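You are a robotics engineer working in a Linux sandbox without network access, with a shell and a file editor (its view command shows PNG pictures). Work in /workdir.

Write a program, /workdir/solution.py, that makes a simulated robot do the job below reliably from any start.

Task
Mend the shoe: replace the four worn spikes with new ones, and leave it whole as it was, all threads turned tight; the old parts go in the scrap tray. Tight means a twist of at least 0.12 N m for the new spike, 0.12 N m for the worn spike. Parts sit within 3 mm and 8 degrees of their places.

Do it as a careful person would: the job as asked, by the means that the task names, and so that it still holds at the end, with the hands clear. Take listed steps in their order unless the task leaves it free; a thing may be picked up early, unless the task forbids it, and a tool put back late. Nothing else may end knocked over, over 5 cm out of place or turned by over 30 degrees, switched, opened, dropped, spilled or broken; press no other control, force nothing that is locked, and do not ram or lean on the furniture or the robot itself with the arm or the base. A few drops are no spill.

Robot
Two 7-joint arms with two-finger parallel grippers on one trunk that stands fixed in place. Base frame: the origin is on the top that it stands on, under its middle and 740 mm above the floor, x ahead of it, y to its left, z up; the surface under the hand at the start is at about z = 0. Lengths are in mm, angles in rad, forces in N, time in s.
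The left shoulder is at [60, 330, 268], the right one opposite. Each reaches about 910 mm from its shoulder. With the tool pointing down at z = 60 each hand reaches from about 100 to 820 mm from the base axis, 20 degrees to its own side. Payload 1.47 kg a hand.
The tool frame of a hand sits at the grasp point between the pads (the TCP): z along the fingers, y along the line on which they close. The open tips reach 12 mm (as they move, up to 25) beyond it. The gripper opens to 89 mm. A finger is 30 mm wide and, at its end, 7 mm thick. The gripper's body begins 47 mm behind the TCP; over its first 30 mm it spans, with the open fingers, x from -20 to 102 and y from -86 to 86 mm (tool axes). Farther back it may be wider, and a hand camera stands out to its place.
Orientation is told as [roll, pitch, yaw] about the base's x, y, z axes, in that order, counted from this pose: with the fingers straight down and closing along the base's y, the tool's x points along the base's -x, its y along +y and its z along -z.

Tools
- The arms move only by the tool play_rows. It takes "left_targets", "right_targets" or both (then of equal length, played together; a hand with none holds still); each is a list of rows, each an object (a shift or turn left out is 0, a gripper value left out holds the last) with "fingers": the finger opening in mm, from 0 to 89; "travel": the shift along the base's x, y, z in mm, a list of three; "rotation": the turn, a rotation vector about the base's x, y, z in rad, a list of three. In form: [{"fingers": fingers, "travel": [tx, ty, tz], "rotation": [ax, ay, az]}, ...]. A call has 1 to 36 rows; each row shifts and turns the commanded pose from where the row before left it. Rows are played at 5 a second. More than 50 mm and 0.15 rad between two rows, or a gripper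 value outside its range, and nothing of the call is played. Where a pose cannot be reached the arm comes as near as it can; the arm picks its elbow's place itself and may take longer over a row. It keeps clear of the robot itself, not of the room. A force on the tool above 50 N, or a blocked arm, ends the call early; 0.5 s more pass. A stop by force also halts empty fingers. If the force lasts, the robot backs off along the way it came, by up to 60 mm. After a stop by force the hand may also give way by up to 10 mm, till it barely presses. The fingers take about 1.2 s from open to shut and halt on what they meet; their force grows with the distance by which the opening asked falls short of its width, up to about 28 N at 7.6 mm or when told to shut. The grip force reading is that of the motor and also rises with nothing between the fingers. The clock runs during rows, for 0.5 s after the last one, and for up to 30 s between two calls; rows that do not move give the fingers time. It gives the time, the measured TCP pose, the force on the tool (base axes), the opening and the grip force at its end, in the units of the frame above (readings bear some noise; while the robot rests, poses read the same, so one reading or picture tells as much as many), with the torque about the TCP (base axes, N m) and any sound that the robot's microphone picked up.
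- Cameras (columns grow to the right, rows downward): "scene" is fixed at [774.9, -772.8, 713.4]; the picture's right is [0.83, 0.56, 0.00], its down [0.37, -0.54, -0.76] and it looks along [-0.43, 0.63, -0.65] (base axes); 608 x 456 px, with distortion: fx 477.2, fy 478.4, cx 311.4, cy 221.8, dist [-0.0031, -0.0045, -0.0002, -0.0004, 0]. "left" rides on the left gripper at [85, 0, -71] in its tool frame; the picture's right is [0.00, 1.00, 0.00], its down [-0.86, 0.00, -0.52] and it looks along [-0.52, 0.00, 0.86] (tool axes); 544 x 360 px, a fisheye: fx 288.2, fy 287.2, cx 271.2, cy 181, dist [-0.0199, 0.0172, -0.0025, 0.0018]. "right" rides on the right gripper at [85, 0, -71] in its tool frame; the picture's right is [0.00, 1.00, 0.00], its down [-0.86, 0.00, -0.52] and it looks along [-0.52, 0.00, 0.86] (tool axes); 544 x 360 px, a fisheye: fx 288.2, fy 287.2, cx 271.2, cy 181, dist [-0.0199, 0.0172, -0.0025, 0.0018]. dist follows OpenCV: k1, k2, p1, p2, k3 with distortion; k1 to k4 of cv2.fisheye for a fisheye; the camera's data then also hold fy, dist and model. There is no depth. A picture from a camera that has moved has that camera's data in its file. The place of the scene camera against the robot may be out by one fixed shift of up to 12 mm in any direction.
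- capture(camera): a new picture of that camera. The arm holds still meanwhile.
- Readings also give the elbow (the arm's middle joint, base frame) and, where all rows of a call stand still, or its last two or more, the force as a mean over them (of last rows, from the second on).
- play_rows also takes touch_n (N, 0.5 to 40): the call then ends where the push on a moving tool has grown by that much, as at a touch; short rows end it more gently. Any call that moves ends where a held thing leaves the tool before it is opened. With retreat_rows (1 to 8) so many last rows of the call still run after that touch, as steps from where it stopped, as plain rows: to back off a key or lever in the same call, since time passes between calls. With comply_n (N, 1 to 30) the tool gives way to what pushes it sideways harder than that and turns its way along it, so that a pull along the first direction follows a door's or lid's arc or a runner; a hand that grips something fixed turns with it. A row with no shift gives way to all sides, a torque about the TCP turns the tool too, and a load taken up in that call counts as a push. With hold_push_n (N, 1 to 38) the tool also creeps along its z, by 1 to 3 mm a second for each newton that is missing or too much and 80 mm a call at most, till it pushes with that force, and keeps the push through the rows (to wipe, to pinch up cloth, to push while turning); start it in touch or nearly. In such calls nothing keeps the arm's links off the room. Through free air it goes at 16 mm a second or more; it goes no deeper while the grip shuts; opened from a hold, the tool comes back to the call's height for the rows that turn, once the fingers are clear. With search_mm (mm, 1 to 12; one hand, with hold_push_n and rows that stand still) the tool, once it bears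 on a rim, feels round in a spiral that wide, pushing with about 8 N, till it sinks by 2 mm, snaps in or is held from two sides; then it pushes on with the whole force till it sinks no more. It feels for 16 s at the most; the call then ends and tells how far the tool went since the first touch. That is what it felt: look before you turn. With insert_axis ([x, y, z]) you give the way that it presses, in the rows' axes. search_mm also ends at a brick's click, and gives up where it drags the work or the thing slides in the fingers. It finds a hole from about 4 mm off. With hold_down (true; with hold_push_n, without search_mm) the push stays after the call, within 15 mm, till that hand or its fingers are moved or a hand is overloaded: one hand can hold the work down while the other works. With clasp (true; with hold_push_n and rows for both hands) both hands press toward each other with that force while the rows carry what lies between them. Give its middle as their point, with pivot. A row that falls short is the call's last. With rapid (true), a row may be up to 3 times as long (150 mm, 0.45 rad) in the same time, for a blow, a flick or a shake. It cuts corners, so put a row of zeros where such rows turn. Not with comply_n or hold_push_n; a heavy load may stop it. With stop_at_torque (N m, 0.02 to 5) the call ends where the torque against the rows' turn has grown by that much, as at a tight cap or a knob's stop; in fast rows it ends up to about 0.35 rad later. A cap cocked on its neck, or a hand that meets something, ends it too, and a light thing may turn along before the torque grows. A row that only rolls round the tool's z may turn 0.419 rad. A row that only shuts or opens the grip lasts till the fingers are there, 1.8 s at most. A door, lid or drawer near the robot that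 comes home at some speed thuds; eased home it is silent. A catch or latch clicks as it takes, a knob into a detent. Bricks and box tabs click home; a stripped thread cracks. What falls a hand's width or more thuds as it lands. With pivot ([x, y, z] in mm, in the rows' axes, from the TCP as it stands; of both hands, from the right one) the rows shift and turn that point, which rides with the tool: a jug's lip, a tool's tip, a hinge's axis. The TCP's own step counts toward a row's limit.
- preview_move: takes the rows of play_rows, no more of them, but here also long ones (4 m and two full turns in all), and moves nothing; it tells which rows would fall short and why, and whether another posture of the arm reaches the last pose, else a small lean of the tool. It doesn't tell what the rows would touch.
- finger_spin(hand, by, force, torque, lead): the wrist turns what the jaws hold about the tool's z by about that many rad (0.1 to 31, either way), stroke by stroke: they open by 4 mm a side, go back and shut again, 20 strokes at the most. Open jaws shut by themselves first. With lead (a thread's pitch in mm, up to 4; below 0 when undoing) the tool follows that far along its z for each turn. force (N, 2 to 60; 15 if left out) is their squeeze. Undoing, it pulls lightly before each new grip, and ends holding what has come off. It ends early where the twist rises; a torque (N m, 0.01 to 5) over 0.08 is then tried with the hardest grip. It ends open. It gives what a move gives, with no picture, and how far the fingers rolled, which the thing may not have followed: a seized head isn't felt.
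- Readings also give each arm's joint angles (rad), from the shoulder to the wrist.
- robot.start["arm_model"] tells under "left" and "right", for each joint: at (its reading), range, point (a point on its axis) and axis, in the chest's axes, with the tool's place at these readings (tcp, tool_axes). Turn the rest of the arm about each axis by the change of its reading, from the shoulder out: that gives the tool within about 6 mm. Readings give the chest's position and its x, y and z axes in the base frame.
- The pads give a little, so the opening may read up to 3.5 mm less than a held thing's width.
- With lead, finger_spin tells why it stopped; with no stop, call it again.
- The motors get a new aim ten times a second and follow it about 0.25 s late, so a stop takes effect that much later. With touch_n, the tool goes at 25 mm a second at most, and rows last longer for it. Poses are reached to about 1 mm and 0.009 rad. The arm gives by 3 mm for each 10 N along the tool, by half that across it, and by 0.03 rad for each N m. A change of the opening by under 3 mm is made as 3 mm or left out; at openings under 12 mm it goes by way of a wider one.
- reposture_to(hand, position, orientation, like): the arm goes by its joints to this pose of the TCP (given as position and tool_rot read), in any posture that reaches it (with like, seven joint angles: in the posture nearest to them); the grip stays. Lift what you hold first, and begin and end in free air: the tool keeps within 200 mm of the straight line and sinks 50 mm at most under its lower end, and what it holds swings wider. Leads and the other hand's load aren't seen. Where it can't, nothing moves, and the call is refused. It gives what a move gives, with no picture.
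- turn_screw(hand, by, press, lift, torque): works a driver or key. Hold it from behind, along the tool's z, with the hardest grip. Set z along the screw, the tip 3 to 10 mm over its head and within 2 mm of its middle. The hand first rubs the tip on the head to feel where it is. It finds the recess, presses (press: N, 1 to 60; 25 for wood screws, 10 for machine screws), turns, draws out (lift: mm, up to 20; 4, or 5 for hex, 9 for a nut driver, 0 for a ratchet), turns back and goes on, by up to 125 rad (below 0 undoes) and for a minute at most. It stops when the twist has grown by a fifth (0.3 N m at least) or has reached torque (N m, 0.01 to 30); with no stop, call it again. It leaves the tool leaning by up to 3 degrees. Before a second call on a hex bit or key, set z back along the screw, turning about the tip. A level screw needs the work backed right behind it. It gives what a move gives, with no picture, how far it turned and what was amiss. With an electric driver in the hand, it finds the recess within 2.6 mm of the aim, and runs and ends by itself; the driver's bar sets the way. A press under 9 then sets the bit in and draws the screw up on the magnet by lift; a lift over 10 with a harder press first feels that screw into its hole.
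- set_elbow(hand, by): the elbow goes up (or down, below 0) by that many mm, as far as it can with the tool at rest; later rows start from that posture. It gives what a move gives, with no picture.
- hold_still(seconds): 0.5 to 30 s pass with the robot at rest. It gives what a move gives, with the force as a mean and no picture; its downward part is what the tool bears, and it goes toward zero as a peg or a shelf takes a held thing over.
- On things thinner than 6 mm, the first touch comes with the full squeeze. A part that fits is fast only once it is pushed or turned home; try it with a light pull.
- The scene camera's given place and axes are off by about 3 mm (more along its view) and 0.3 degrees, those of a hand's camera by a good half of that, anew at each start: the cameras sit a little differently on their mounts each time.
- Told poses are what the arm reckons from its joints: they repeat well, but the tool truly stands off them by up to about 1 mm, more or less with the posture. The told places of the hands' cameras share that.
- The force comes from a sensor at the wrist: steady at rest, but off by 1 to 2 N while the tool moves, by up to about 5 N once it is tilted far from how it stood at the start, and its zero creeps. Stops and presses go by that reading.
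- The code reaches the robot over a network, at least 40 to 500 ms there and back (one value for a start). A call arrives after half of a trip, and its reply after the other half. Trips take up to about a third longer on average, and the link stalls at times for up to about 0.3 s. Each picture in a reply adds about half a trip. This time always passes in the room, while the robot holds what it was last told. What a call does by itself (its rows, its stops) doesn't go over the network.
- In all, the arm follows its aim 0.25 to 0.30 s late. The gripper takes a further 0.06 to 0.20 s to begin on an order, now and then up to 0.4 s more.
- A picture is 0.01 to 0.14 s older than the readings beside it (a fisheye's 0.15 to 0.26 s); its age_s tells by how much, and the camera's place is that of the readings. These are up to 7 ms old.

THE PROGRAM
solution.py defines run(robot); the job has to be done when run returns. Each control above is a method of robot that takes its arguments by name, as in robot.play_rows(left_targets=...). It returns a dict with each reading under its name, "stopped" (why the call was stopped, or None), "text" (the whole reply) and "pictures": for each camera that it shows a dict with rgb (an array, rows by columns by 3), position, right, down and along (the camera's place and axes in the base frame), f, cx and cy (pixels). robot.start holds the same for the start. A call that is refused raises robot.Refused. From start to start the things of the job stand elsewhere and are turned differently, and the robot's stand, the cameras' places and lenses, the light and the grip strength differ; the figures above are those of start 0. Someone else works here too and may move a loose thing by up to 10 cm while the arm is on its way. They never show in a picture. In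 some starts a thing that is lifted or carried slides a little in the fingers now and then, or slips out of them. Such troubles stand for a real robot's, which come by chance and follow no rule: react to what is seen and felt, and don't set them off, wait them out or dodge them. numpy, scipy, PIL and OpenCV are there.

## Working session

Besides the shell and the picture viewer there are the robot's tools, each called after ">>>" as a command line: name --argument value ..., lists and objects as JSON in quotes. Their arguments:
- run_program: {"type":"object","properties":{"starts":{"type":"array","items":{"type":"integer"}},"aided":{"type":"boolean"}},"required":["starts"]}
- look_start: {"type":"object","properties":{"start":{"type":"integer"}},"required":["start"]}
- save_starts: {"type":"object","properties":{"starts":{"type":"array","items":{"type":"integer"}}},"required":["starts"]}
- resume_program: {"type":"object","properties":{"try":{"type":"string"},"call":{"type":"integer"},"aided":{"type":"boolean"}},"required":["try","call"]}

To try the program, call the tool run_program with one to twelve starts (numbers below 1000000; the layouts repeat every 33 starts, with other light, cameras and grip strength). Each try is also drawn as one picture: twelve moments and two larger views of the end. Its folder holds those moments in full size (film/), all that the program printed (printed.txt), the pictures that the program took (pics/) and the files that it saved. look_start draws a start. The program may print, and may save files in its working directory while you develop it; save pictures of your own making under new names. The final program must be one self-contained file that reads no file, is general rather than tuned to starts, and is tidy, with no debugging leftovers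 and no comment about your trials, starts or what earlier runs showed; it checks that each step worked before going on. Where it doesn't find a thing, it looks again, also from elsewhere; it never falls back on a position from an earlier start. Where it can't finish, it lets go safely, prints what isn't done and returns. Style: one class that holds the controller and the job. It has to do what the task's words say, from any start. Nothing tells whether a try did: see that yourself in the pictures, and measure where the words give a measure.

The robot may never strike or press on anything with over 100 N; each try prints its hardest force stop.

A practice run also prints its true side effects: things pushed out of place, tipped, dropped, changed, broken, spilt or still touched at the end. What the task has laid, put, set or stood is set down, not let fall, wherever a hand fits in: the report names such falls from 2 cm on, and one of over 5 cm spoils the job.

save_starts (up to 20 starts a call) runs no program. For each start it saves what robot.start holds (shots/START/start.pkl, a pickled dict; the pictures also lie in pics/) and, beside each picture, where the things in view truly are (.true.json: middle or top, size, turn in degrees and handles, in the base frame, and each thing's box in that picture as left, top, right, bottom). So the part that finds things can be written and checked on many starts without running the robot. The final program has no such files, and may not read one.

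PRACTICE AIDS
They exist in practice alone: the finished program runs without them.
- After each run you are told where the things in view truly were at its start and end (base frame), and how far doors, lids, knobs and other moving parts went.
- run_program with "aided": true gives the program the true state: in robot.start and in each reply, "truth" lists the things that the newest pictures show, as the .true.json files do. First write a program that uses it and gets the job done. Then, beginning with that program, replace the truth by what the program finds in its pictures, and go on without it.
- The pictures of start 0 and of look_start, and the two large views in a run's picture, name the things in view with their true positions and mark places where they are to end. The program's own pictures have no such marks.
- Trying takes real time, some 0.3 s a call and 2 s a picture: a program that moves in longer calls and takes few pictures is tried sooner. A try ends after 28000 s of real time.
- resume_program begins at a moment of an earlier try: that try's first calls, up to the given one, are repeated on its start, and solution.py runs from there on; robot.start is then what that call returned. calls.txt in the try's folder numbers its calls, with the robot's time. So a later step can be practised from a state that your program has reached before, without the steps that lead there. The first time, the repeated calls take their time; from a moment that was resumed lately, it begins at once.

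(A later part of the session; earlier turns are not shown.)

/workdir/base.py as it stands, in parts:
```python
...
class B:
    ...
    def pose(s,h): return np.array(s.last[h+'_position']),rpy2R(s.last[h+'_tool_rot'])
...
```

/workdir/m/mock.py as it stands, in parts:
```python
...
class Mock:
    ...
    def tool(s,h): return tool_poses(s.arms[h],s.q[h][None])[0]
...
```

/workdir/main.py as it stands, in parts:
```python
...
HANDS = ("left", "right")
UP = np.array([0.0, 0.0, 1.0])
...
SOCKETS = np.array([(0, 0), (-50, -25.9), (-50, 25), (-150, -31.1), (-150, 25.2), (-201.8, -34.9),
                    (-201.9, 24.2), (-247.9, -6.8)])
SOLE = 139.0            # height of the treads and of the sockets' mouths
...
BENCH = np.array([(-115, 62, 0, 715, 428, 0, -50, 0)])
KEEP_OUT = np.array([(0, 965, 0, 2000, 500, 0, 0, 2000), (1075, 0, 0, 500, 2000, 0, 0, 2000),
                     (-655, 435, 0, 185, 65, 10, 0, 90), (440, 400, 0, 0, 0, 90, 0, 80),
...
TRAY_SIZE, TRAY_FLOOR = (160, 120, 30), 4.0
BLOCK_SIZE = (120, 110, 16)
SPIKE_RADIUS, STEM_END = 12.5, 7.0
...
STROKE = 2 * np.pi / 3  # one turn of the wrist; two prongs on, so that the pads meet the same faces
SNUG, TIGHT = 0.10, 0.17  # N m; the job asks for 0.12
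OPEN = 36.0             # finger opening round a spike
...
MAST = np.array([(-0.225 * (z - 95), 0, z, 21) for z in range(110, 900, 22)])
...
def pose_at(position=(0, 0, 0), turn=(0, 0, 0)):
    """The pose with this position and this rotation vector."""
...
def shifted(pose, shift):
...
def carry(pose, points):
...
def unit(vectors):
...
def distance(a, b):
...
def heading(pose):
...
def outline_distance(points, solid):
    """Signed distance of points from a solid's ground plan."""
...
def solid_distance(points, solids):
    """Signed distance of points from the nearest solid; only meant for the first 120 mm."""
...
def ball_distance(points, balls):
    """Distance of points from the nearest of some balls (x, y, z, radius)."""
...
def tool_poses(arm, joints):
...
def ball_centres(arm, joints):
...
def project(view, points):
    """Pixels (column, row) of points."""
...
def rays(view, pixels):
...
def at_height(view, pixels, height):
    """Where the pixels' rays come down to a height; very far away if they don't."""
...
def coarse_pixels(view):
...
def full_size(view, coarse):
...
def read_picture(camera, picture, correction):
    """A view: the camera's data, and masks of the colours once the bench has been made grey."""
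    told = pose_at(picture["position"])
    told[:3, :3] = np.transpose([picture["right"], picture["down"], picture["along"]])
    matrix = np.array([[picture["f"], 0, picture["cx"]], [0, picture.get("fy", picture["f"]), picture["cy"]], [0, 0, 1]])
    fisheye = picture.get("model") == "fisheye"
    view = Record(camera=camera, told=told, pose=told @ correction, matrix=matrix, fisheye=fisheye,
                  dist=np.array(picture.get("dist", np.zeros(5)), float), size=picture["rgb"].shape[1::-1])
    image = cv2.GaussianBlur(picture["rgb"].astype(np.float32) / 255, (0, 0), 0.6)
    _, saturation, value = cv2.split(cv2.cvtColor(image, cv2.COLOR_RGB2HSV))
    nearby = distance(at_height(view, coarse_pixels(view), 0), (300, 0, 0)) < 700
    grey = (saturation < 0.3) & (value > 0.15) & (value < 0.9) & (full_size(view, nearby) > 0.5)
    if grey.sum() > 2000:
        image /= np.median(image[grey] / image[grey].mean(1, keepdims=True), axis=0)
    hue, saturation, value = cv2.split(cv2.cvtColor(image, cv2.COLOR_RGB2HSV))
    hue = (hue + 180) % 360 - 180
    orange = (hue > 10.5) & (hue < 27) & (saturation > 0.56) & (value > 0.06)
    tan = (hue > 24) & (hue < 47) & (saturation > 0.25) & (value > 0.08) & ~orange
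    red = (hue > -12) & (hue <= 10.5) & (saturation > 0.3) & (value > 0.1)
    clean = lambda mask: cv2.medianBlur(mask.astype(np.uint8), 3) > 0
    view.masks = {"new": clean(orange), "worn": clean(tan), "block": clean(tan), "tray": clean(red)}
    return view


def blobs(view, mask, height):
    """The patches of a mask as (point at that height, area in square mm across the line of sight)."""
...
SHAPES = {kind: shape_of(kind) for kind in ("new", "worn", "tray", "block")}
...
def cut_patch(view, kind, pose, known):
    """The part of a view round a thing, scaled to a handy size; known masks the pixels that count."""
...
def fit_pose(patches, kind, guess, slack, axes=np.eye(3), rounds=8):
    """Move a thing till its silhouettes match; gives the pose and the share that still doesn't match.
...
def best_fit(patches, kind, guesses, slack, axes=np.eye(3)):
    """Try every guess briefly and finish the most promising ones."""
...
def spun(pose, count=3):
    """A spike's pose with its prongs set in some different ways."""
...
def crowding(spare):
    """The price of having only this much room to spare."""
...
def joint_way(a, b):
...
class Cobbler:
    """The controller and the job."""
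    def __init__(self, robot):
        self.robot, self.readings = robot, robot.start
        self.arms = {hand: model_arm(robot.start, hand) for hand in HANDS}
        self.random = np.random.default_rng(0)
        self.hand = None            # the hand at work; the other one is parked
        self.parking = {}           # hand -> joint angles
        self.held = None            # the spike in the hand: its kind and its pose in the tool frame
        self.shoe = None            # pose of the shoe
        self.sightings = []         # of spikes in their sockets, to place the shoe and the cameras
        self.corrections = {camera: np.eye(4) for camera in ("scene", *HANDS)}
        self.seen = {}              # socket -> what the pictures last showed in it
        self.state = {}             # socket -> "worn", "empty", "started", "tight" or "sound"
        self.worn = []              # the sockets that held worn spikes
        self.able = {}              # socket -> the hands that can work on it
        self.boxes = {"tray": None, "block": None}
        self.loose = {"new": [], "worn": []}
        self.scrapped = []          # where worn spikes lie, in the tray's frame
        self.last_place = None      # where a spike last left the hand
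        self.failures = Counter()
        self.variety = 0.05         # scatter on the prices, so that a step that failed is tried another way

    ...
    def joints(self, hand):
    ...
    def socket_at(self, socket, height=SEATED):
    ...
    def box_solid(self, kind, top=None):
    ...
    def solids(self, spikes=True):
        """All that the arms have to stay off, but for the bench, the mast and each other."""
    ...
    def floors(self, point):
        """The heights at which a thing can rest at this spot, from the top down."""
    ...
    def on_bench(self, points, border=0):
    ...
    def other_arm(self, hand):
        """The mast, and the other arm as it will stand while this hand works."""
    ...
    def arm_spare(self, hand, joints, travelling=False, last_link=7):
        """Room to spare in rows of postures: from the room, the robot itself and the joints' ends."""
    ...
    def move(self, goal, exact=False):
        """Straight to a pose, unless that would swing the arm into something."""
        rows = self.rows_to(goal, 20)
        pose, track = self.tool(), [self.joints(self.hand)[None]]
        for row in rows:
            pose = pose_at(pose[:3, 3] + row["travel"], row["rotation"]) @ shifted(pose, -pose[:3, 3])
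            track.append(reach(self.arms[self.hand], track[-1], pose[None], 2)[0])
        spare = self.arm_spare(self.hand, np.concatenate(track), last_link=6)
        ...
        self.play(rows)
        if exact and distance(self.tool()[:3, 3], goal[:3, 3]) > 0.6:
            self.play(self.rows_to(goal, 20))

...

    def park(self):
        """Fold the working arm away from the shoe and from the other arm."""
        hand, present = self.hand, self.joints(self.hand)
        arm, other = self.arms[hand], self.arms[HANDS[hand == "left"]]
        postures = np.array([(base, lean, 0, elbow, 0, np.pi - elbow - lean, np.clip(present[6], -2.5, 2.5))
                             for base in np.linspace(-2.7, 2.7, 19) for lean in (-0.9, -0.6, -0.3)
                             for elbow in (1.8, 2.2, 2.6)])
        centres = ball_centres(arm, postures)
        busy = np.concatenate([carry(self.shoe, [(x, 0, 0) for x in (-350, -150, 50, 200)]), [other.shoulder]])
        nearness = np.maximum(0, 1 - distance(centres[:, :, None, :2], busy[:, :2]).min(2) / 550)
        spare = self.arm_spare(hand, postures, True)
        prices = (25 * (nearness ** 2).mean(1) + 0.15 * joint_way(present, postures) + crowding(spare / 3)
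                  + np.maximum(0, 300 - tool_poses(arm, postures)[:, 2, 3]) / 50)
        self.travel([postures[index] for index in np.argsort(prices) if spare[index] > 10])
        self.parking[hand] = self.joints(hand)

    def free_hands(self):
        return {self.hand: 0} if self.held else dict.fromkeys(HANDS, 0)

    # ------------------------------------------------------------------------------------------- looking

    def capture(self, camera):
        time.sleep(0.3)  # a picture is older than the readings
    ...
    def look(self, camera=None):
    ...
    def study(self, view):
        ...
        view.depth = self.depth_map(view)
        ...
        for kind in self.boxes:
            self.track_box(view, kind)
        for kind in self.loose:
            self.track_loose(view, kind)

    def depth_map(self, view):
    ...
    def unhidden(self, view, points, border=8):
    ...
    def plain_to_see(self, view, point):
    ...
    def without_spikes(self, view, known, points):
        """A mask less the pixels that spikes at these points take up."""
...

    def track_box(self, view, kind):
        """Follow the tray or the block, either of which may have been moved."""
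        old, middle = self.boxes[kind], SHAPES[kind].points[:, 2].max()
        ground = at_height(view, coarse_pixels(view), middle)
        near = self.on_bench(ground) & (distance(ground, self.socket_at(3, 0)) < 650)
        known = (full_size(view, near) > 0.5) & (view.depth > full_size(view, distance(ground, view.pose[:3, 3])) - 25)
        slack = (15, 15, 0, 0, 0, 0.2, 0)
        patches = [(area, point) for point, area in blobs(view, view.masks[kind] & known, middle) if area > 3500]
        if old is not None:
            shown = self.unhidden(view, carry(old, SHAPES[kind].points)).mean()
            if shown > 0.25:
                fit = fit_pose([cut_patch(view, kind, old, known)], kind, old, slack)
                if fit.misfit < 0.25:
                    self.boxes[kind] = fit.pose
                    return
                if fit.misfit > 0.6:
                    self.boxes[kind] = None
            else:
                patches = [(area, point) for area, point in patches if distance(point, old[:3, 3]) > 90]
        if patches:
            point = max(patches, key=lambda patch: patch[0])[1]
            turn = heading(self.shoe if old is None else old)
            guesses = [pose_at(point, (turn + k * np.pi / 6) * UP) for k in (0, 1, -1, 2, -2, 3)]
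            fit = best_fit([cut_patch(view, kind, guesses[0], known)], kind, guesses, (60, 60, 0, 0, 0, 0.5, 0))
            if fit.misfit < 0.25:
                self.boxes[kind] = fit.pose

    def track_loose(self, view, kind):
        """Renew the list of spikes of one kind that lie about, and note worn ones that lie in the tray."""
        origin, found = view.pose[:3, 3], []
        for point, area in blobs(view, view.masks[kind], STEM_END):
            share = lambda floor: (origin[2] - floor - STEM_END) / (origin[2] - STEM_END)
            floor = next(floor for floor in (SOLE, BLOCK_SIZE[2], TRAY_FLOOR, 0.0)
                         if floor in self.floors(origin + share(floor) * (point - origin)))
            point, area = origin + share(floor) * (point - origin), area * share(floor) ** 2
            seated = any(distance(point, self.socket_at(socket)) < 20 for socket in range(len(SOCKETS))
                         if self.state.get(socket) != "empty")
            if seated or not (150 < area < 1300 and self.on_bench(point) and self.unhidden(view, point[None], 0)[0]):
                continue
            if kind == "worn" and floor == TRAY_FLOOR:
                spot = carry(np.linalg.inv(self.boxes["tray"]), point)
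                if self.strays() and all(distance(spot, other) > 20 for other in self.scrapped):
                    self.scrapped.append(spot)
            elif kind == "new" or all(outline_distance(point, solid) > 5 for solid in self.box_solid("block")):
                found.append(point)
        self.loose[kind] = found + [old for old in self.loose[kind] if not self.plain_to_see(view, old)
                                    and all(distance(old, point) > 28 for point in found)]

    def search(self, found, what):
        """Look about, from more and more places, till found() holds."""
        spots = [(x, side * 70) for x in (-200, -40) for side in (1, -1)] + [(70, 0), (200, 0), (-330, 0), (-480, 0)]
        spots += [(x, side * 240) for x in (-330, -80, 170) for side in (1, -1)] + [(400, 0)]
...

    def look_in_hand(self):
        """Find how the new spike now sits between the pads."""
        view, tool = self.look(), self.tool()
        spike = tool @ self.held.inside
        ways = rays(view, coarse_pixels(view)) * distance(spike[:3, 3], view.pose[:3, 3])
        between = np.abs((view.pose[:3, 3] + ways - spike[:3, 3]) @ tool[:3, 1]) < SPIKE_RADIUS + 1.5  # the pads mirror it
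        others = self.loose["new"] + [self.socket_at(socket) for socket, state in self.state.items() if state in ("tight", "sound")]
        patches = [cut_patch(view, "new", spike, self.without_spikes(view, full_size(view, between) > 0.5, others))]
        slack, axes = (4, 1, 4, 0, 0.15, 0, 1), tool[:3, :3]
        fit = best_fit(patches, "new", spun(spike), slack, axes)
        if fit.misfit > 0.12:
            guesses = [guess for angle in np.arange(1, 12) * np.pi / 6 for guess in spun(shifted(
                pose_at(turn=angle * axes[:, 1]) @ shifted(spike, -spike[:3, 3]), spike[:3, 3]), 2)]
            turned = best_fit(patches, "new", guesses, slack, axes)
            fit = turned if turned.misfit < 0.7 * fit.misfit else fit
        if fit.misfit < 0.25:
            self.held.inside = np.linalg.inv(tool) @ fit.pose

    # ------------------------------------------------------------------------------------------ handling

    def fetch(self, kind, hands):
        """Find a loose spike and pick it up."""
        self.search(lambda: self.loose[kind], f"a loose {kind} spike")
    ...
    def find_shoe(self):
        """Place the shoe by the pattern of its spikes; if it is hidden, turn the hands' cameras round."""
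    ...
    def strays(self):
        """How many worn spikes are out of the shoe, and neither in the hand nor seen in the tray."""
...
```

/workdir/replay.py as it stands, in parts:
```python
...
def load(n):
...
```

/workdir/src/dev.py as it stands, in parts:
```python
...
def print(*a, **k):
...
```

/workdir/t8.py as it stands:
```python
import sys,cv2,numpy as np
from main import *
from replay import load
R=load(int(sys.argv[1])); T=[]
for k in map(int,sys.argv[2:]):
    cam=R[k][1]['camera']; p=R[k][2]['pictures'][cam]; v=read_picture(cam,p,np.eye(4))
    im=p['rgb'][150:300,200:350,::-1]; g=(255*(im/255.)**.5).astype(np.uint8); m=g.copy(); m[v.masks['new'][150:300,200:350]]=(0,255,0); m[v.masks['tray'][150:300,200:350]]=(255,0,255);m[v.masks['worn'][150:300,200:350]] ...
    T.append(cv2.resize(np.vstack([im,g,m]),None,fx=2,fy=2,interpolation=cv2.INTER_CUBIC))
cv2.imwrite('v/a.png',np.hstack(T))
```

View /workdir/v/a.png

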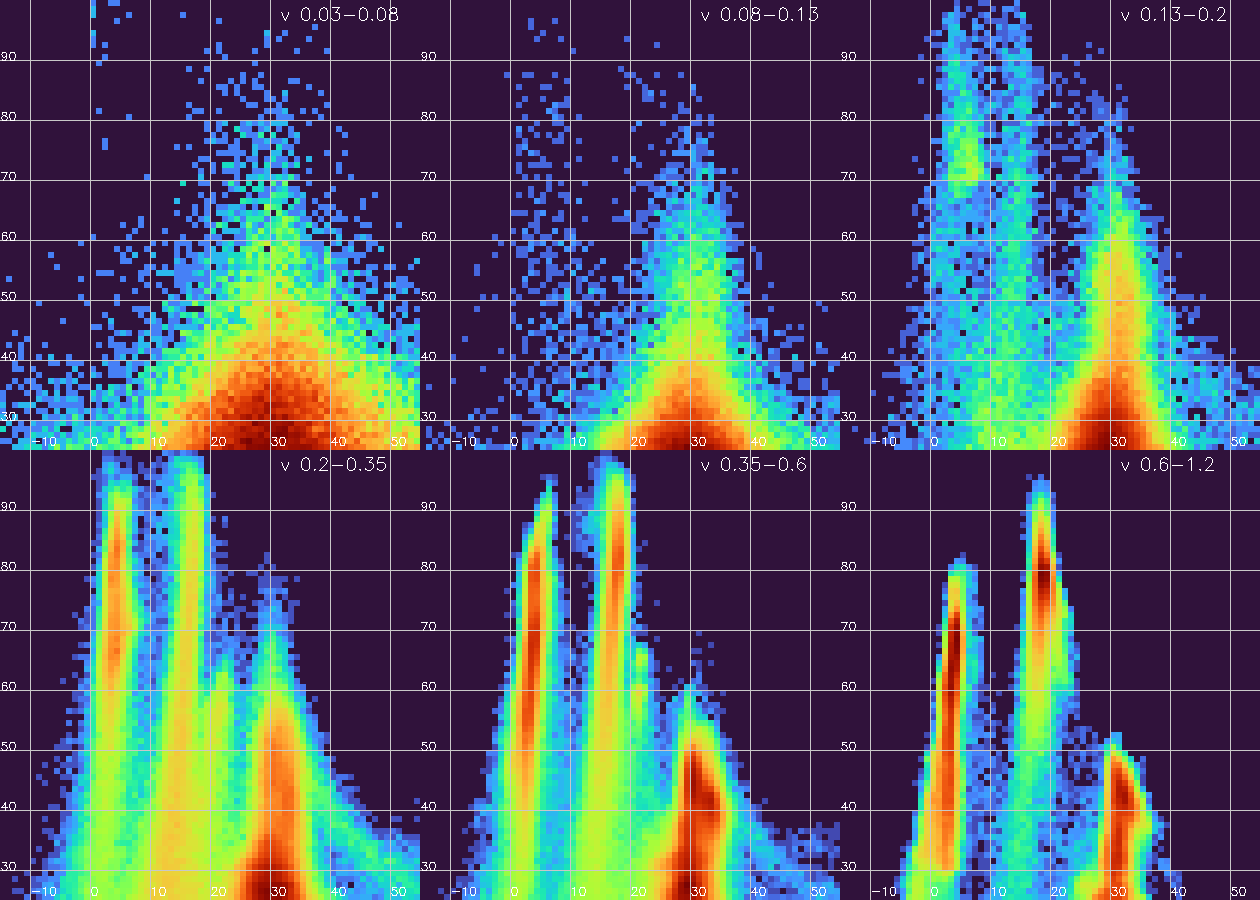

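```bash
cd /workdir && cat > t11.py <<'E'
import sys,cv2,numpy as np
from main import *
from replay import load
R=load(13); T=[]
B=pose_at((191,-64,15),np.radians(-45)*UP)
for k in (13,45,51,58,139,145):
    cam=R[k][1]['camera']; p=R[k][2]['pictures'][cam]; v=read_picture(cam,p,np.eye(4))
    im=(255*(p['rgb'][...,::-1]/255.)**.7).astype(np.uint8).copy()
    cs,_=cv2.findContours(v.masks['tray'].astype(np.uint8),cv2.RETR_LIST,cv2.CHAIN_APPROX_NONE); cv2.drawContours(im,cs,-1,(255,255,0),1)
    for z,col in((15,(0,255,0)),(-15,(0,255,255))):
        c=[(80,60,z),(-80,60,z),(-80,-60,z),(80,-60,z),(80,60,z)]
        pts=np.concatenate([np.linspace(a,b,12) for a,b in zip(c,c[1:])])
        cv2.polylines(im,[project(v,carry(B,pts)).astype(np.int32)],False,col,1)
    T.append(im)
cv2.imwrite('v/a.png',np.vstack([np.hstack(T[:3]),np.hstack(T[3:])]))
E
python t11.py; sed -n '62,200p' mock1.txt | grep -v "isn't where"
```

```text
       That failed: there is no free way for the arm.
     Not done: the shoe was not inspected.
14 OK  sim 628s calls 304 pics 34 minclear 8.6 falls [] cpu 33s
15 OK  sim 756s calls 369 pics 46 minclear 7.1 falls [] cpu 43s
16 OK  sim 613s calls 301 pics 34 minclear 13.5 falls [] cpu 30s
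17 OK  sim 616s calls 300 pics 35 minclear 13.0 falls [] cpu 30s
18 OK  sim 655s calls 316 pics 38 minclear 14.1 falls [] cpu 29s
```

View /workdir/v/a.png

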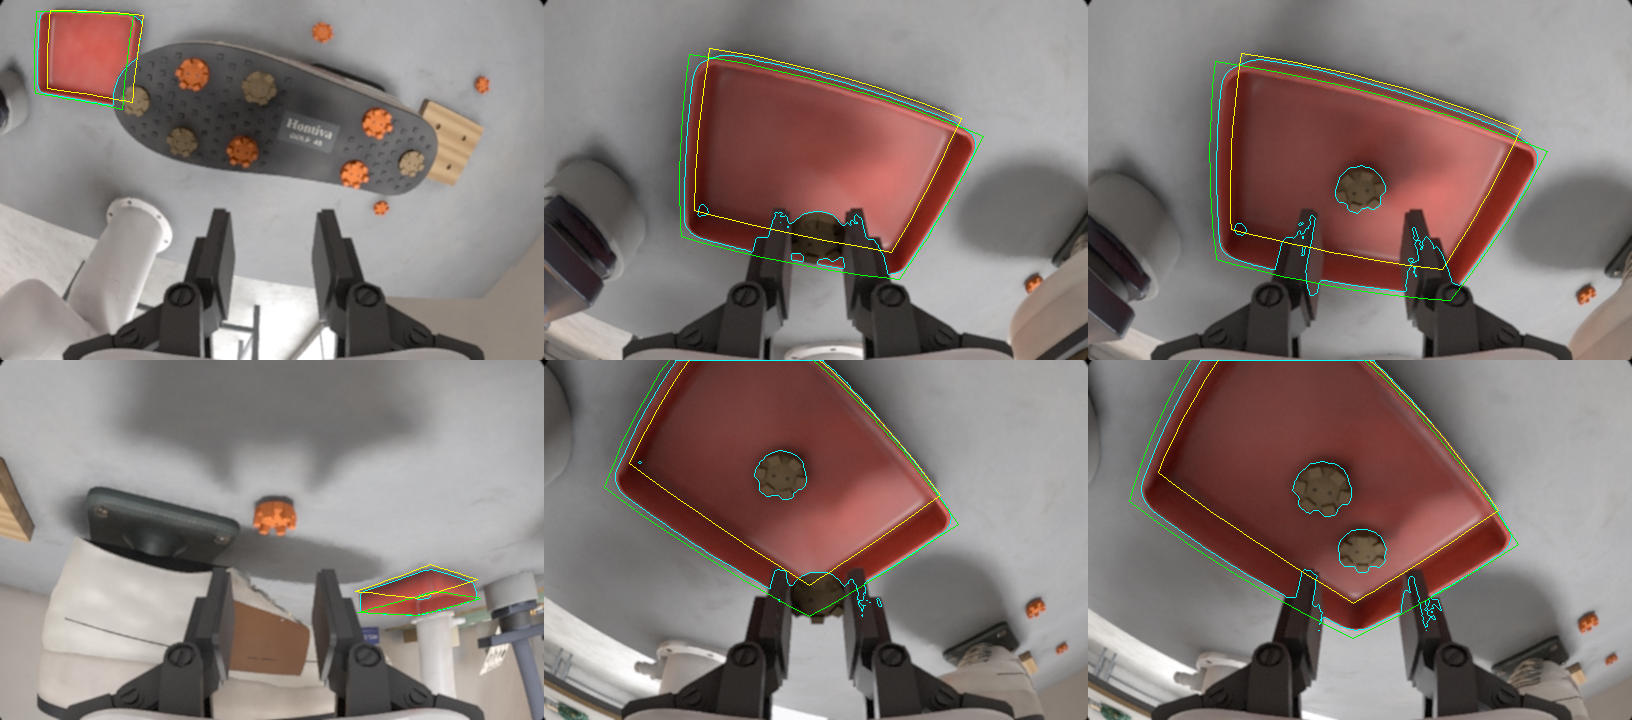

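```bash
cd /workdir && cat > t12.py <<'E'
from mock import *
for n in map(int,sys.argv[1:]):
    m=Mock(n); c=Cobbler(m); c.find_shoe()
    for h in HANDS:
        c.hand=h; q=c.joints(h); arm=c.arms[h]; C=ball_centres(arm,q[None])[0]
        print(n,h,q,c.tool()[:3,3],'spare',c.arm_spare(h,q[None],True),'solid',(solid_distance(C,c.solids())-arm.radius)[arm.link>=2].min(),'other',(ball_distance(C,c.other_arm(h))-arm.radius)[arm.link>=2].min(),'mast',(ball_distance(C,MAST)-arm.radius)[arm.link>=2].min(),'shoe',c.shoe[:2,3],np.degrees(heading(c.shoe)))
    for order in (HANDS,HANDS[::-1]):
        m=Mock(n); c=Cobbler(m); c.find_shoe()
        for h in order:
            c.hand=h
            try: c.park(); print('  ',h,'parked',c.joints(h),c.tool()[:3,3],m.calls)
            except RuntimeError as e: print('  ',h,e)
E
export OMP_NUM_THREADS=1; python t12.py 5 6 13;  sed -n '62,200p' mock1.txt | grep -v "isn't where"
```

```text
5 left [ 0.84  0.12  0.05  1.6  -0.01  1.42 -2.25] [385.7 -67.1 331.3] spare [36.59] solid 50.5892333984375 other 171.9059295654297 mast 207.01828002929688 shoe [ 236.97 -156.06] 135.02458718523624
5 right [-0.9  -0.77  0.43  2.27  0.29  1.6   2.57] [ 333.4 -388.8  348. ] spare [43.36] solid 68.0 other 117.43791198730469 mast 117.43791198730469 shoe [ 236.97 -156.06] 135.02458718523624
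   left there is no free way for the arm
   right parked [ 2.7  -0.3   0.    1.8   0.    1.64  2.5 ] [-279.58 -169.66  418.19] 3
   right parked [ 2.7  -0.3   0.    1.8   0.    1.64  2.5 ] [-279.58 -169.66  418.19] 3
   left there is no free way for the arm
6 left [ 0.81  0.07  0.04  1.68 -0.    1.4  -2.29] [389.2 -42.8 326.3] spare [37.95] solid 51.94976806640625 other 208.82540893554688 mast 208.82540893554688 shoe [ 237.01 -156.06] 135.0022540881176
6 right [-0.94 -0.59  0.3   1.96  0.17  1.74  2.48] [ 325.  -459.4  427.3] spare [54.] solid 68.0 other 168.71092224121094 mast 168.71092224121094 shoe [ 237.01 -156.06] 135.0022540881176
   left there is no free way for the arm
   right parked [ 2.7  -0.3  -0.    1.8  -0.    1.64  2.48] [-279.77 -169.43  417.98] 4
   right parked [ 2.7  -0.3  -0.    1.8  -0.    1.64  2.48] [-279.77 -169.43  417.98] 4
   left there is no free way for the arm
13 left [-0.8  -0.53  0.28  1.99  0.14  1.66  2.6 ] [353.7 448.9 408.1] spare [40.48] solid 68.0 other 186.32852172851562 mast 186.32852172851562 shoe [242.99 178.  ] -90.00375028030336
13 right [ 0.9  -0.01  0.08  1.51  0.    1.64 -2.15] [315.9  55.7 413.9] spare [2.11] solid 16.10919189453125 other 200.10089111328125 mast 213.4090576171875 shoe [242.99 178.  ] -90.00375028030336
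   left parked [-2.39 -0.3  -0.01  1.8  -0.    1.64  2.5 ] [-217.22  583.71  418.18] 2
   right there is no free way for the arm
   right there is no free way for the arm
   left parked [-2.39 -0.3  -0.01  1.8  -0.    1.64  2.5 ] [-217.22  583.71  418.18] 2
       That failed: there is no free way for the arm.
     Not done: the shoe was not inspected.
14 OK  sim 628s calls 304 pics 34 minclear 8.6 falls [] cpu 33s
15 OK  sim 756s calls 369 pics 46 minclear 7.1 falls [] cpu 43s
16 OK  sim 613s calls 301 pics 34 minclear 13.5 falls [] cpu 30s
17 OK  sim 616s calls 300 pics 35 minclear 13.0 falls [] cpu 30s
18 OK  sim 655s calls 316 pics 38 minclear 14.1 falls [] cpu 29s
19 OK  sim 989s calls 452 pics 136 minclear 10.5 falls [] cpu 105s
       That failed: there is no free way for the arm.
       That failed: a worn spike is nowhere to be seen.
       That failed: a worn spike is nowhere to be seen.
       That failed: a worn spike is nowhere to be seen.
       That failed: a worn spike is nowhere to be seen.
     Not done: 1 worn spike(s) not seen in the tray.
```

```bash
cd /workdir && cat > t13.py <<'E'
from mock import *
def travel(c,goals):
    h=c.hand; q=c.joints(h)
    for g in goals[:3]:
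        print(g,tool_poses(c.arms[h],g[None])[0,:3,3]); Q=np.linspace(q,g,16); print('   ',c.arm_spare(h,Q,True).round())
        arm=c.arms[h]; C=ball_centres(arm,Q); print('   solid',(solid_distance(C,c.solids())-arm.radius)[:,arm.link>=2].min(1).round(), 'other',(ball_distance(C,c.other_arm(h))-arm.radius)[:,arm.link>=2].min(1).round())
Cobbler.travel=travel
for n,h in ((5,'left'),(13,'right')):
    m=Mock(n); c=Cobbler(m); c.find_shoe(); c.hand=h; c.park()
E
export OMP_NUM_THREADS=1; python t13.py
```

```text
(no output)
```

```bash
cd /workdir && cat > t13.py <<'E'
from mock import *
for n,h in ((5,'left'),(13,'right'),(0,'left')):
    m=Mock(n); c=Cobbler(m); c.find_shoe(); c.hand=h; arm=c.arms[h]; q=c.joints(h)
    Q=np.array([(b,-.3,0,1.8,0,np.pi-1.5,q[6]) for b in np.linspace(-2.7,2.7,7)]); C=ball_centres(arm,Q); a,b=arm.pairs
    print(c.arm_spare(h,Q,True),tool_poses(arm,Q)[:,:3,3], C[...,2].max(1),(distance(C[:,a],C[:,b])-arm.radius[a]-arm.radius[b]).min(1), arm.limits, arm.axes[0], arm.shoulder)
    print((solid_distance(C,c.solids())-arm.radius)[:,arm.link>=2].min(1).round(), c.boxes, c.loose)
E
export OMP_NUM_THREADS=1; python t13.py
```

```text
[-334.75 -290.66  -38.34  -26.41  -13.3   -39.67 -102.33] [[-279.59  490.29  418.12]
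 [ -25.38  695.6   418.12]
 [ 293.47  624.1   418.12]
 [ 435.67  329.88  418.12]
 [ 293.59   35.61  418.12]
 [ -25.24  -36.01  418.12]
 [-279.53  169.21  418.12]] [675.58 675.58 675.58 675.58 675.58 675.58 675.58] [147.11 147.11 147.11 147.11 147.11 147.11 147.11] [[-3.05 -2.02 -3.05 -0.05 -3.05 -1.66 -3.05]
 [ 3.05  2.06  3.05  3.16  3.05  3.11  3.05]] [ 0.  0. -1.] [ 60.03 329.81 268.  ]
[-323. -279.  -24.  -12.    1.  -26.  -90.] {'tray': array([[  -1.  ,   -0.07,    0.  ,  498.28],
       [   0.07,   -1.  ,    0.  , -376.99],
       [   0.  ,    0.  ,    1.  ,   15.  ],
       [   0.  ,    0.  ,    0.  ,    1.  ]]), 'block': None} {'new': [array([267.71, -17.54,   7.  ]), array([ 389.29, -154.31,    7.  ]), array([ 114.84, -202.27,    7.  ]), array([ 188.9 , -287.74,    7.  ])], 'worn': []}
[-175.7  -386.11 -305.62  -59.11  -63.14  -51.67  -80.18] [[-279.77 -490.63  418.21]
 [ -25.49 -695.96  418.21]
 [ 293.41 -624.41  418.21]
 [ 435.59 -330.13  418.21]
 [ 293.46  -35.83  418.21]
 [ -25.42   35.77  418.21]
 [-279.74 -169.51  418.21]] [675.46 675.46 675.46 675.46 675.46 675.46 675.46] [150.81 150.81 150.81 150.81 150.81 150.81 150.81] [[-3.05 -2.02 -3.05 -0.05 -3.05 -1.66 -3.05]
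 [ 3.05  2.06  3.05  3.16  3.05  3.11  3.05]] [0. 0. 1.] [  59.9 -330.1  268. ]
[-164. -374. -294.  -45.  -49.  -38.  -66.] {'tray': array([[  0.03,   1.  ,   0.  , 224.11],
       [ -1.  ,   0.03,   0.  , 520.01],
       [  0.  ,   0.  ,   1.  ,  15.  ],
       [  0.  ,   0.  ,   0.  ,   1.  ]]), 'block': array([[  0.04,   1.  ,   0.  , 314.38],
       [ -1.  ,   0.04,   0.  ,  84.49],
       [  0.  ,   0.  ,   1.  ,   8.  ],
       [  0.  ,   0.  ,   0.  ,   1.  ]])} {'new': [array([301.95, 159.49,   7.  ]), array([262.02, -74.96,   7.  ]), array([122.68,  -2.66,   7.  ]), array([143.34,  75.93,   7.  ])], 'worn': []}
[  28.12   -5.93 -169.66  -61.88   54.    -16.42   28.12] [[-279.63  490.65  418.32]
 [ -25.28  695.87  418.32]
 [ 293.58  624.2   418.32]
 [ 435.65  329.88  418.32]
 [ 293.41   35.64  418.32]
 [ -25.5   -35.85  418.32]
 [-279.73  169.53  418.32]] [675.66 675.66 675.66 675.66 675.66 675.66 675.66] [143.55 143.55 143.55 143.55 143.55 143.55 143.55] [[-3.05 -2.02 -3.05 -0.05 -3.05 -1.66 -3.05]
 [ 3.05  2.06  3.05  3.16  3.05  3.11  3.05]] [ 0.  0. -1.] [ 59.97 329.99 268.1 ]
[  68.    6. -158.  -50.   68.   68.   68.] {'tray': array([[  0.71,   0.71,   0.  , 191.24],
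       [ -0.71,   0.71,   0.  , -63.94],
       [  0.  ,   0.  ,   1.  ,  15.  ],
       [  0.  ,   0.  ,   0.  ,   1.  ]]), 'block': array([[   0.71,    0.7 ,    0.  ,  562.16],
       [  -0.7 ,    0.71,    0.  , -435.  ],
       [   0.  ,    0.  ,    1.  ,    8.  ],
       [   0.  ,    0.  ,    0.  ,    1.  ]])} {'new': [array([ 435.53, -496.03,    7.  ]), array([ 462.57, -214.69,    7.  ]), array([ 660.34, -373.26,    7.  ]), array([ 342.28, -322.58,    7.  ])], 'worn': []}
```

```bash
cd /workdir && python sheet.py v/a.png 3 0.9 shots/5/pics/000_scene.png shots/5/pics/000_left.png shots/5/pics/000_right.png shots/13/pics/000_scene.png shots/13/pics/000_left.png shots/13/pics/000_right.png shots/6/pics/000_scene.png shots/20/pics/000_scene.png shots/28/pics/000_scene.png; cat > t14.py <<'E'
from mock import *
for n in range(33):
    m=Mock(n); I=np.linalg.inv(m.shoe)
    print(n,'head %.0f'%np.degrees(heading(m.shoe)),'L',carry(I,(60,330,0))[:2].round(),'R',carry(I,(60,-330,0))[:2].round(),'cam',carry(I,m.start['pictures']['scene']['position']).round())
E
python t14.py
```

```text
0 head -45 L [-763.  183.] R [-296. -284.] cam [522. -91. 713.]
1 head -45 L [-663.  183.] R [-196. -284.] cam [596. 102. 664.]
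2 head -45 L [-763.  183.] R [-296. -284.] cam [352. -35. 890.]
3 head -45 L [-713.  182.] R [-246. -284.] cam [430. 131. 888.]
4 head -45 L [-663.  233.] R [-196. -234.] cam [470. -38. 875.]
5 head 135 L [ 469. -218.] R [  2. 248.] cam [-397. -398.  931.]
6 head 135 L [ 469. -218.] R [  2. 248.] cam [-709.  -18.  830.]
7 head 135 L [ 419. -269.] R [-48. 198.] cam [-952.  -33. 1049.]
8 head -45 L [-663.  183.] R [-196. -284.] cam [ 338. -130.  813.]
9 head -45 L [-763.  183.] R [-296. -284.] cam [ -41. -653.  813.]
10 head -45 L [-663.  183.] R [-196. -284.] cam [ 595. -212. 1186.]
11 head -45 L [-663.  183.] R [-196. -284.] cam [514.  14. 817.]
12 head -45 L [-763.  183.] R [-296. -284.] cam [284. 324. 880.]
13 head -90 L [-152. -183.] R [ 508. -183.] cam [-726.  112.  764.]
14 head -45 L [-713.  233.] R [-246. -233.] cam [425.  15. 928.]
15 head -45 L [-663.  183.] R [-196. -284.] cam [325.  -0. 879.]
16 head -45 L [-763.  183.] R [-296. -284.] cam [ 476. -114.  846.]
17 head -45 L [-763.  183.] R [-296. -284.] cam [344. 357. 829.]
18 head -90 L [-752. -183.] R [ -92. -183.] cam [540. -85. 753.]
19 head -45 L [-663.  183.] R [-196. -284.] cam [ 502. -801.  936.]
20 head -135 L [   2. -234.] R [469. 233.] cam [-1045.   121.   989.]
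21 head -45 L [-663.  183.] R [-196. -284.] cam [499.  51. 818.]
22 head -90 L [-402. -133.] R [ 258. -133.] cam [-582. -269.  897.]
23 head -45 L [-663.  183.] R [-196. -284.] cam [ 491.  -70. 1157.]
24 head 135 L [ 469. -218.] R [  2. 248.] cam [ 227. -612.  761.]
25 head -90 L [-302. -133.] R [ 358. -133.] cam [509. 209. 810.]
26 head -90 L [-502. -133.] R [ 158. -133.] cam [-714.  182.  774.]
27 head -45 L [-663.  183.] R [-196. -284.] cam [462. 117. 813.]
28 head -135 L [ -47. -284.] R [419. 183.] cam [ 154. -512.  844.]
29 head -45 L [-763.  183.] R [-296. -284.] cam [ 467. -940.  836.]
30 head 135 L [ 469. -218.] R [  2. 248.] cam [  64. -748.  658.]
31 head 135 L [ 469. -218.] R [  2. 248.] cam [-336. -712.  650.]
32 head -45 L [-763.  233.] R [-296. -234.] cam [593. 177. 699.]
```

View /workdir/v/a.png

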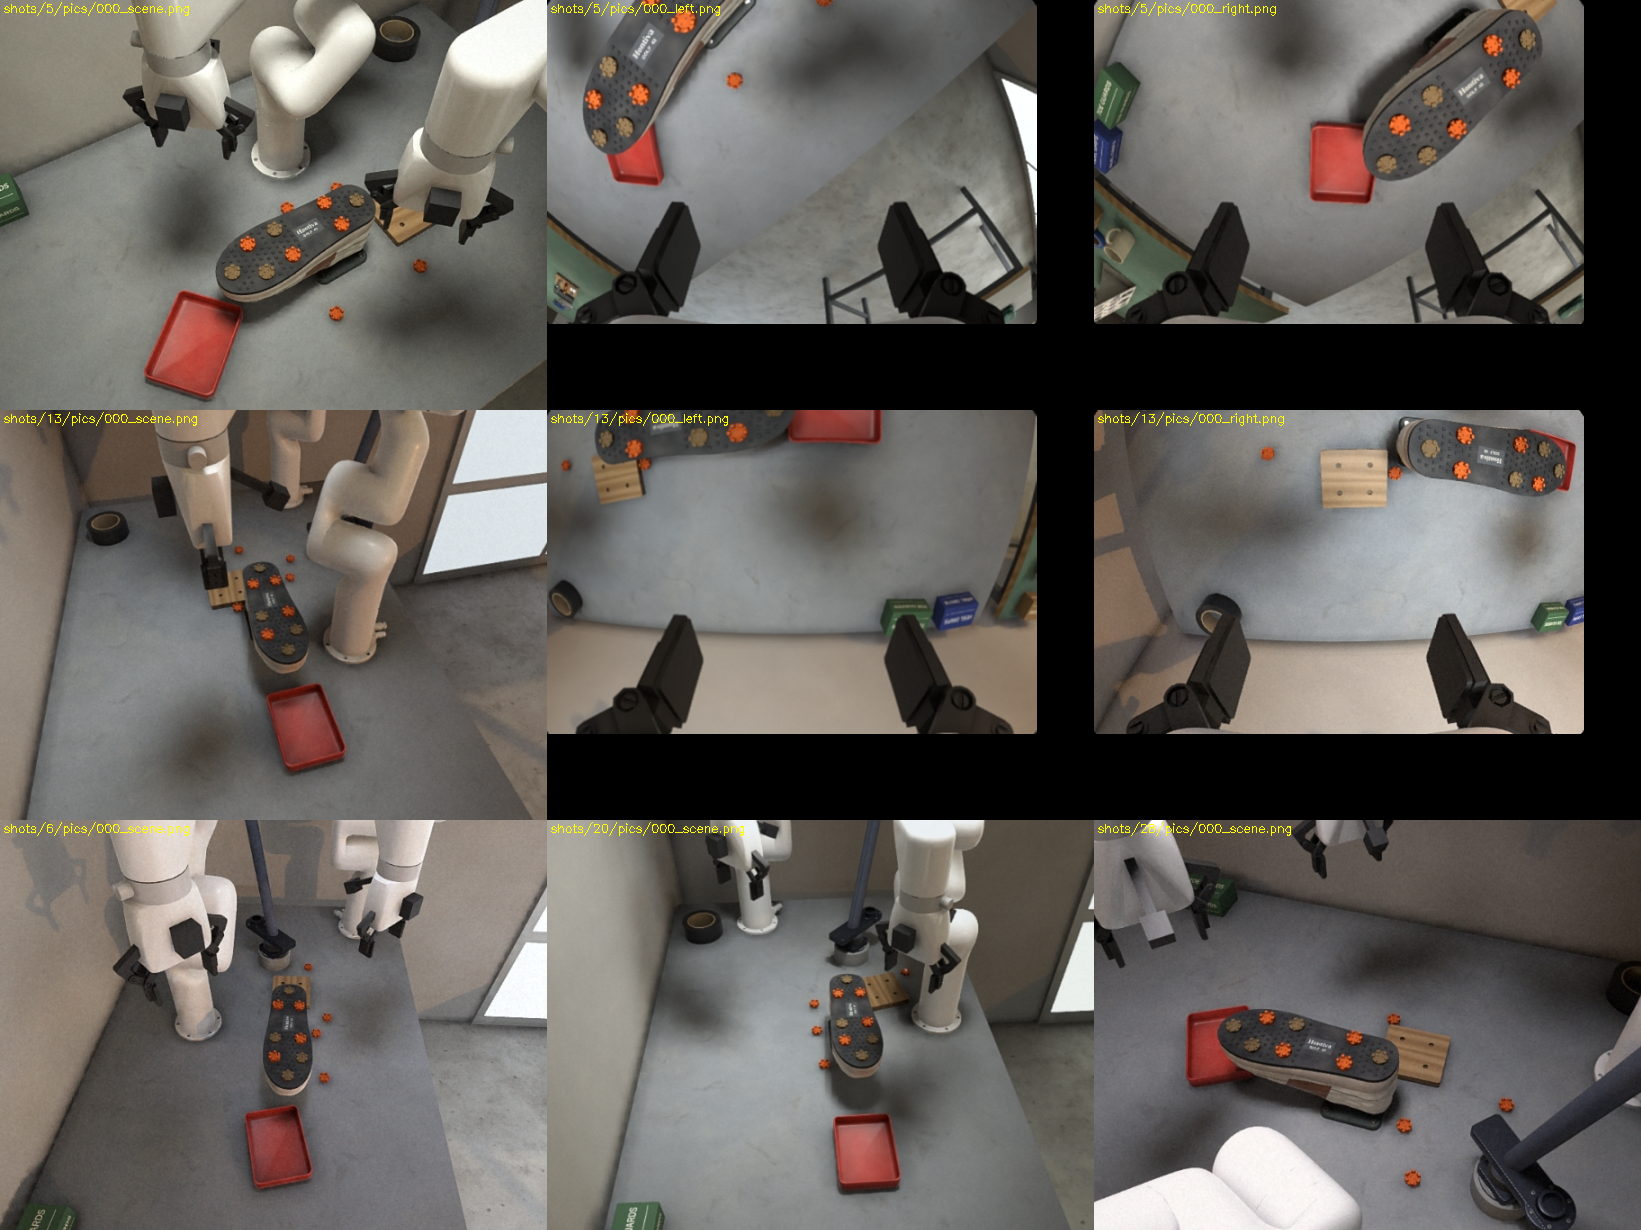

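```bash
cd /workdir && pkill -f mock.py; python - <<'E'
import re
def sub(f,a,b,n=1):
    s=open(f).read(); assert s.count(a)>=1,(f,a); open(f,'w').write(s.replace(a,b) if n==0 else s.replace(a,b,n))
def method(f,name,new):
    s=open(f).read(); m=re.search(r'    def %s\(self.*?(?=\n    def |\n    # ---|\n\n\ndef |\Z)'%name,s,re.S); assert m,name
    open(f,'w').write(s[:m.start()]+new.strip('\n')+'\n'+s[m.end():])
open('edit.py','w').write('''import re
def sub(f,a,b,n=1):
    f='src/'+f+'.py'; s=open(f).read(); assert s.count(a)>=1,(f,a); open(f,'w').write(s.replace(a,b) if n==0 else s.replace(a,b,n))
def method(f,name,new):
    f='src/'+f+'.py'; s=open(f).read(); m=re.search(r'    def %s\\(self.*?\\n(?=\\n    def |\\n    # ---|\\n\\ndef |\\Z)'%name,s,re.S); assert m,name
    open(f,'w').write(s[:m.start()]+new.strip('\\n')+'\\n'+s[m.end():])
A,B,C,D,E='a_geometry','b_vision','c_class','d_looking','e_job'
''')
E
python - <<'X'
from edit import *
sub(A,"(0, 965, 0, 2000, 500, 0, 0, 2000), (1075, 0, 0, 500, 2000, 0, 0, 2000)","(0, 975, 0, 2000, 500, 0, 0, 2000), (1085, 0, 0, 500, 2000, 0, 0, 2000)")
sub(A,"SNUG, TIGHT = 0.10, 0.17","SNUG, TIGHT = 0.10, 0.19")
sub(B,'''    orange = (hue > 10.5) & (hue < 27) & (saturation > 0.56) & (value > 0.06)
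    tan = (hue > 24) & (hue < 47) & (saturation > 0.25) & (value > 0.08) & ~orange
    red = (hue > -12) & (hue <= 10.5) & (saturation > 0.3) & (value > 0.1)
''','''    by_light = partial(np.interp, value, (0.05, 0.1, 0.17, 0.3, 0.5))  # shadow makes colours deeper and redder
    leather = (hue > 19) & (saturation < 0.69) & (value < 0.58)
    orange = ((hue > by_light((4, 6.5, 9, 10.5, 10.5))) & (hue < by_light((18, 19, 21, 23, 26))) & ~leather
              & (saturation > by_light((0.75, 0.68, 0.6, 0.56, 0.56))) & (value > 0.03))
    tan = (hue > 24) & (hue < 47) & (saturation > by_light((0.5, 0.43, 0.36, 0.28, 0.25))) & (value > 0.05) & ~orange
    red = (hue > -12) & (hue <= 10.5) & (saturation > 0.3) & (value > 0.1) & ~orange
''')
sub(C,'''        self.loose = {"new": [], "worn": []}
''','''        self.box_error = {}         # how far each of these two may be off
        self.loose = {"new": [], "worn": []}
''')
sub(C,'''        self.failures = Counter()
''','''        self.turned = Counter()     # socket -> how far its new spike has been screwed in
        self.tries, self.failures = Counter(), Counter()  # by the step's name
        self.missed = []            # places where a spike was not got
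''')
sub(C,"if exact and distance(self.tool()[:3, 3], goal[:3, 3]) > 0.6:","if exact and distance(self.tool()[:3, 3], goal[:3, 3]) > 1.1:")
method(C,'park','''
    def park(self):
        """Fold the working arm away from the shoe and from the other arm, as far as the room allows."""
        hand, present = self.hand, self.joints(self.hand)
        arm, other = self.arms[hand], self.arms[HANDS[hand == "left"]]
        base, lean, upper, elbow = self.random.uniform((-2.7, -0.9, -1.2, 1.2), (2.7, 0.6, 1.2, 2.6), (2500, 4)).T
        postures = np.transpose([base, lean, upper, elbow, 0 * base, np.clip(np.pi - elbow - lean, 0.5, 2.2),
                                 0 * base + np.clip(present[6], -2.5, 2.5)])
        spare = self.arm_spare(hand, postures, True)
        postures, spare = postures[spare > 2], spare[spare > 2]
        centres = ball_centres(arm, postures)
        busy = np.concatenate([carry(self.shoe, [(x, 0, 0) for x in (-350, -150, 50, 200)]), [other.shoulder]])
        nearness = np.maximum(0, 1 - distance(centres[:, :, None, :2], busy[:, :2]).min(2) / 550)
        prices = (25 * (nearness ** 2).mean(1) + 0.15 * joint_way(present, postures) + crowding(spare / 3) / 2
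                  + np.maximum(0, 300 - tool_poses(arm, postures)[:, 2, 3]) / 50)
        goals = []
        for posture in postures[np.argsort(prices)]:
            if len(goals) < 4 and all(joint_way(goal, posture) > 1 for goal in goals):
                goals.append(posture)
        self.travel(goals + [present])
        self.parking[hand] = self.joints(hand)
''')
sub(D,'''        for kind in self.loose:
            self.track_loose(view, kind)
''','''        self.track_loose(view, "new")
        if self.strays():
            self.track_loose(view, "worn")
''')
method(D,'track_box','''
    def track_box(self, view, kind):
        """Follow the tray or the block, either of which may have been moved."""
        old, middle = self.boxes[kind], SHAPES[kind].points[:, 2].max()
        origin, ground = view.pose[:3, 3], at_height(view, coarse_pixels(view), middle)
        near = self.on_bench(ground) & (distance(ground, self.socket_at(3, 0)) < 650)
        known = (full_size(view, near) > 0.5) & (view.depth > full_size(view, distance(ground, origin)) - 25)
        shown = lambda pose: self.unhidden(view, carry(pose, SHAPES[kind].points)).mean()

        def error(pose):
            sight = origin - pose[:3, 3]
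            return (1.5 + np.linalg.norm(sight) / 150) / max(unit(sight)[2] * shown(pose) ** 2, 0.01)

        patches = [(area, point) for point, area in blobs(view, view.masks[kind] & known, middle) if area > 3500]
        fit = None
        if old is not None and error(old) < 60:
            fit = fit_pose([cut_patch(view, kind, old, known)], kind, old, (15, 15, 0, 0, 0, 0.2, 0))
            if fit.misfit > 0.6 and error(old) < 25:
                self.boxes[kind] = None
        elif old is not None:
            patches = [(area, point) for area, point in patches if distance(point, old[:3, 3]) > 90]
        if patches and (fit is None or fit.misfit > 0.2):
            point = max(patches, key=lambda patch: patch[0])[1]
            turn = heading(self.shoe if old is None else old)
            guesses = [pose_at(point, (turn + k * np.pi / 6) * UP) for k in (0, 1, -1, 2, -2, 3)]
            fit = best_fit([cut_patch(view, kind, guesses[0], known)], kind, guesses, (60, 60, 0, 0, 0, 0.5, 0))
        if fit is not None and fit.misfit < 0.25 and error(fit.pose) < 90:
            doubt = error(fit.pose) * (1 + 4 * fit.misfit)
            if (self.boxes[kind] is None or doubt < 1.3 * self.box_error[kind]
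                    or distance(fit.pose[:3, 3], old[:3, 3]) > doubt + self.box_error[kind]):
                self.boxes[kind], self.box_error[kind] = fit.pose, doubt
''')
method(D,'track_loose','''
    def track_loose(self, view, kind):
        """Renew the list of spikes of one kind that lie about, and note worn ones that lie in the tray."""
        origin, found = view.pose[:3, 3], []
        fitted = np.array([self.socket_at(socket) for socket in range(len(SOCKETS)) if self.state.get(socket) != "empty"])
        for point, area in blobs(view, view.masks[kind], STEM_END):
            way = unit(point - origin)
            if way[2] > -0.35 or np.linalg.norm(np.cross(fitted - origin, way), axis=1).min() < 18:
                continue
            share = lambda floor: (origin[2] - floor - STEM_END) / (origin[2] - STEM_END)
            floor = next(floor for floor in (SOLE, BLOCK_SIZE[2], TRAY_FLOOR, 0.0)
                         if floor in self.floors(origin + share(floor) * (point - origin)))
            point, area = origin + share(floor) * (point - origin), area * share(floor) ** 2
            if not (150 < area < 1300 and self.on_bench(point) and self.unhidden(view, point[None], 0)[0]):
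                continue
            if kind == "worn" and floor == TRAY_FLOOR:
                spot = carry(np.linalg.inv(self.boxes["tray"]), point)
                if self.strays() and self.plain_to_see(view, point) and all(distance(spot, other) > 20 for other in self.scrapped):
                    self.scrapped.append(spot)
            elif kind == "new" or all(outline_distance(point, solid) > 5 for solid in self.box_solid("block")):
                found.append(point)
        self.loose[kind] = found + [old for old in self.loose[kind] if not self.plain_to_see(view, old)
                                    and all(distance(old, point) > 28 for point in found)]
''')
method(D,'look_in_hand','''
    def look_in_hand(self):
        """Find how the new spike now sits between the pads; one camera can't tell a shift along its line of sight."""
        view, tool = self.look(), self.tool()
        spike = tool @ self.held.inside
        sight = spike[:3, 3] - view.pose[:3, 3]
        beside = (rays(view, coarse_pixels(view)) * np.linalg.norm(sight) - sight) @ tool[:3, 1]
        between = full_size(view, np.abs(beside) < SPIKE_RADIUS + 1.5) > 0.5  # the pads mirror the spike
        others = self.loose["new"] + [self.socket_at(socket) for socket, state in self.state.items() if state in ("tight", "sound")]
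        patches = [cut_patch(view, "new", spike, self.without_spikes(view, between, others))]
        axes = np.transpose([unit(np.cross(tool[:3, 1], sight)), tool[:3, 1], unit(sight)])
        slack = (4, 1, 0, 0, 0.1, 0, 1)
        fit = best_fit(patches, "new", spun(spike), slack, axes)
        if fit.misfit > 0.12:
            guesses = [guess for angle in np.arange(1, 12) * np.pi / 6 for guess in spun(shifted(
                pose_at(turn=angle * axes[:, 1]) @ shifted(spike, -spike[:3, 3]), spike[:3, 3]), 2)]
            turned = best_fit(patches, "new", guesses, slack, axes)
            fit = turned if turned.misfit < 0.6 * fit.misfit else fit
        if fit.misfit < 0.2:
            self.held.inside = np.linalg.inv(tool) @ fit.pose
        self.misfit = fit.misfit
''')
X
sh build.sh; cat > t15.py <<'E'
import sys,pickle
from main import *
import main as M
from replay import load
np.set_printoptions(precision=2,suppress=True,linewidth=150)
M.time=Record(sleep=lambda s:None)
R=load(int(sys.argv[1]))
class F: pass
for k in map(int,sys.argv[2:]):
    r=F(); r.start=R[0]; r.capture=lambda camera:R[k][2]; c=Cobbler(r); c.find_shoe(); c.readings=R[k-1][2]; c.hand=R[k][1]['camera']
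    c.state={i:'sound' for i in (1,2,3,6)}
    T=min([t for t in R[k][2]['truth'] if t['name']=='new spike'],key=lambda t:distance(t['centre'],c.tool()[:3,3]))
    I=np.linalg.inv(c.tool())@pose_at(T['centre']); c.held=Record(kind='new',inside=I.copy()); c.look_in_hand()
    print(k,I[:3,3],I[:3,2],'->',c.held.inside[:3,3],c.held.inside[:3,2],c.misfit)
E
python t15.py 13 64 80 83 156 173; python t8.py 13 64 80 83 156 173
```

```text
64 [ 8.22 -0.44 23.94] [-0.58  0.   -0.82] -> [10.24 -0.15 25.61] [-0.62  0.   -0.78] 0.057864342
80 [-1.14 -0.68 22.41] [-0.01  0.   -1.  ] -> [ 1.05  0.05 24.45] [-0.05  0.   -1.  ] 0.065597154
83 [-0.71 -0.51 23.01] [-0.   -0.01 -1.  ] -> [ 1.08  0.71 24.68] [ 0.06 -0.01 -1.  ] 0.10852055
156 [ 8.49 -0.44 22.68] [-0.47 -0.   -0.88] -> [10.6   1.25 24.46] [-0.49 -0.   -0.87] 0.053938277
173 [-0.13  0.59 22.6 ] [ 0.  0. -1.] -> [ 1.3   1.27 23.92] [ 0.03  0.   -1.  ] 0.07681119
```

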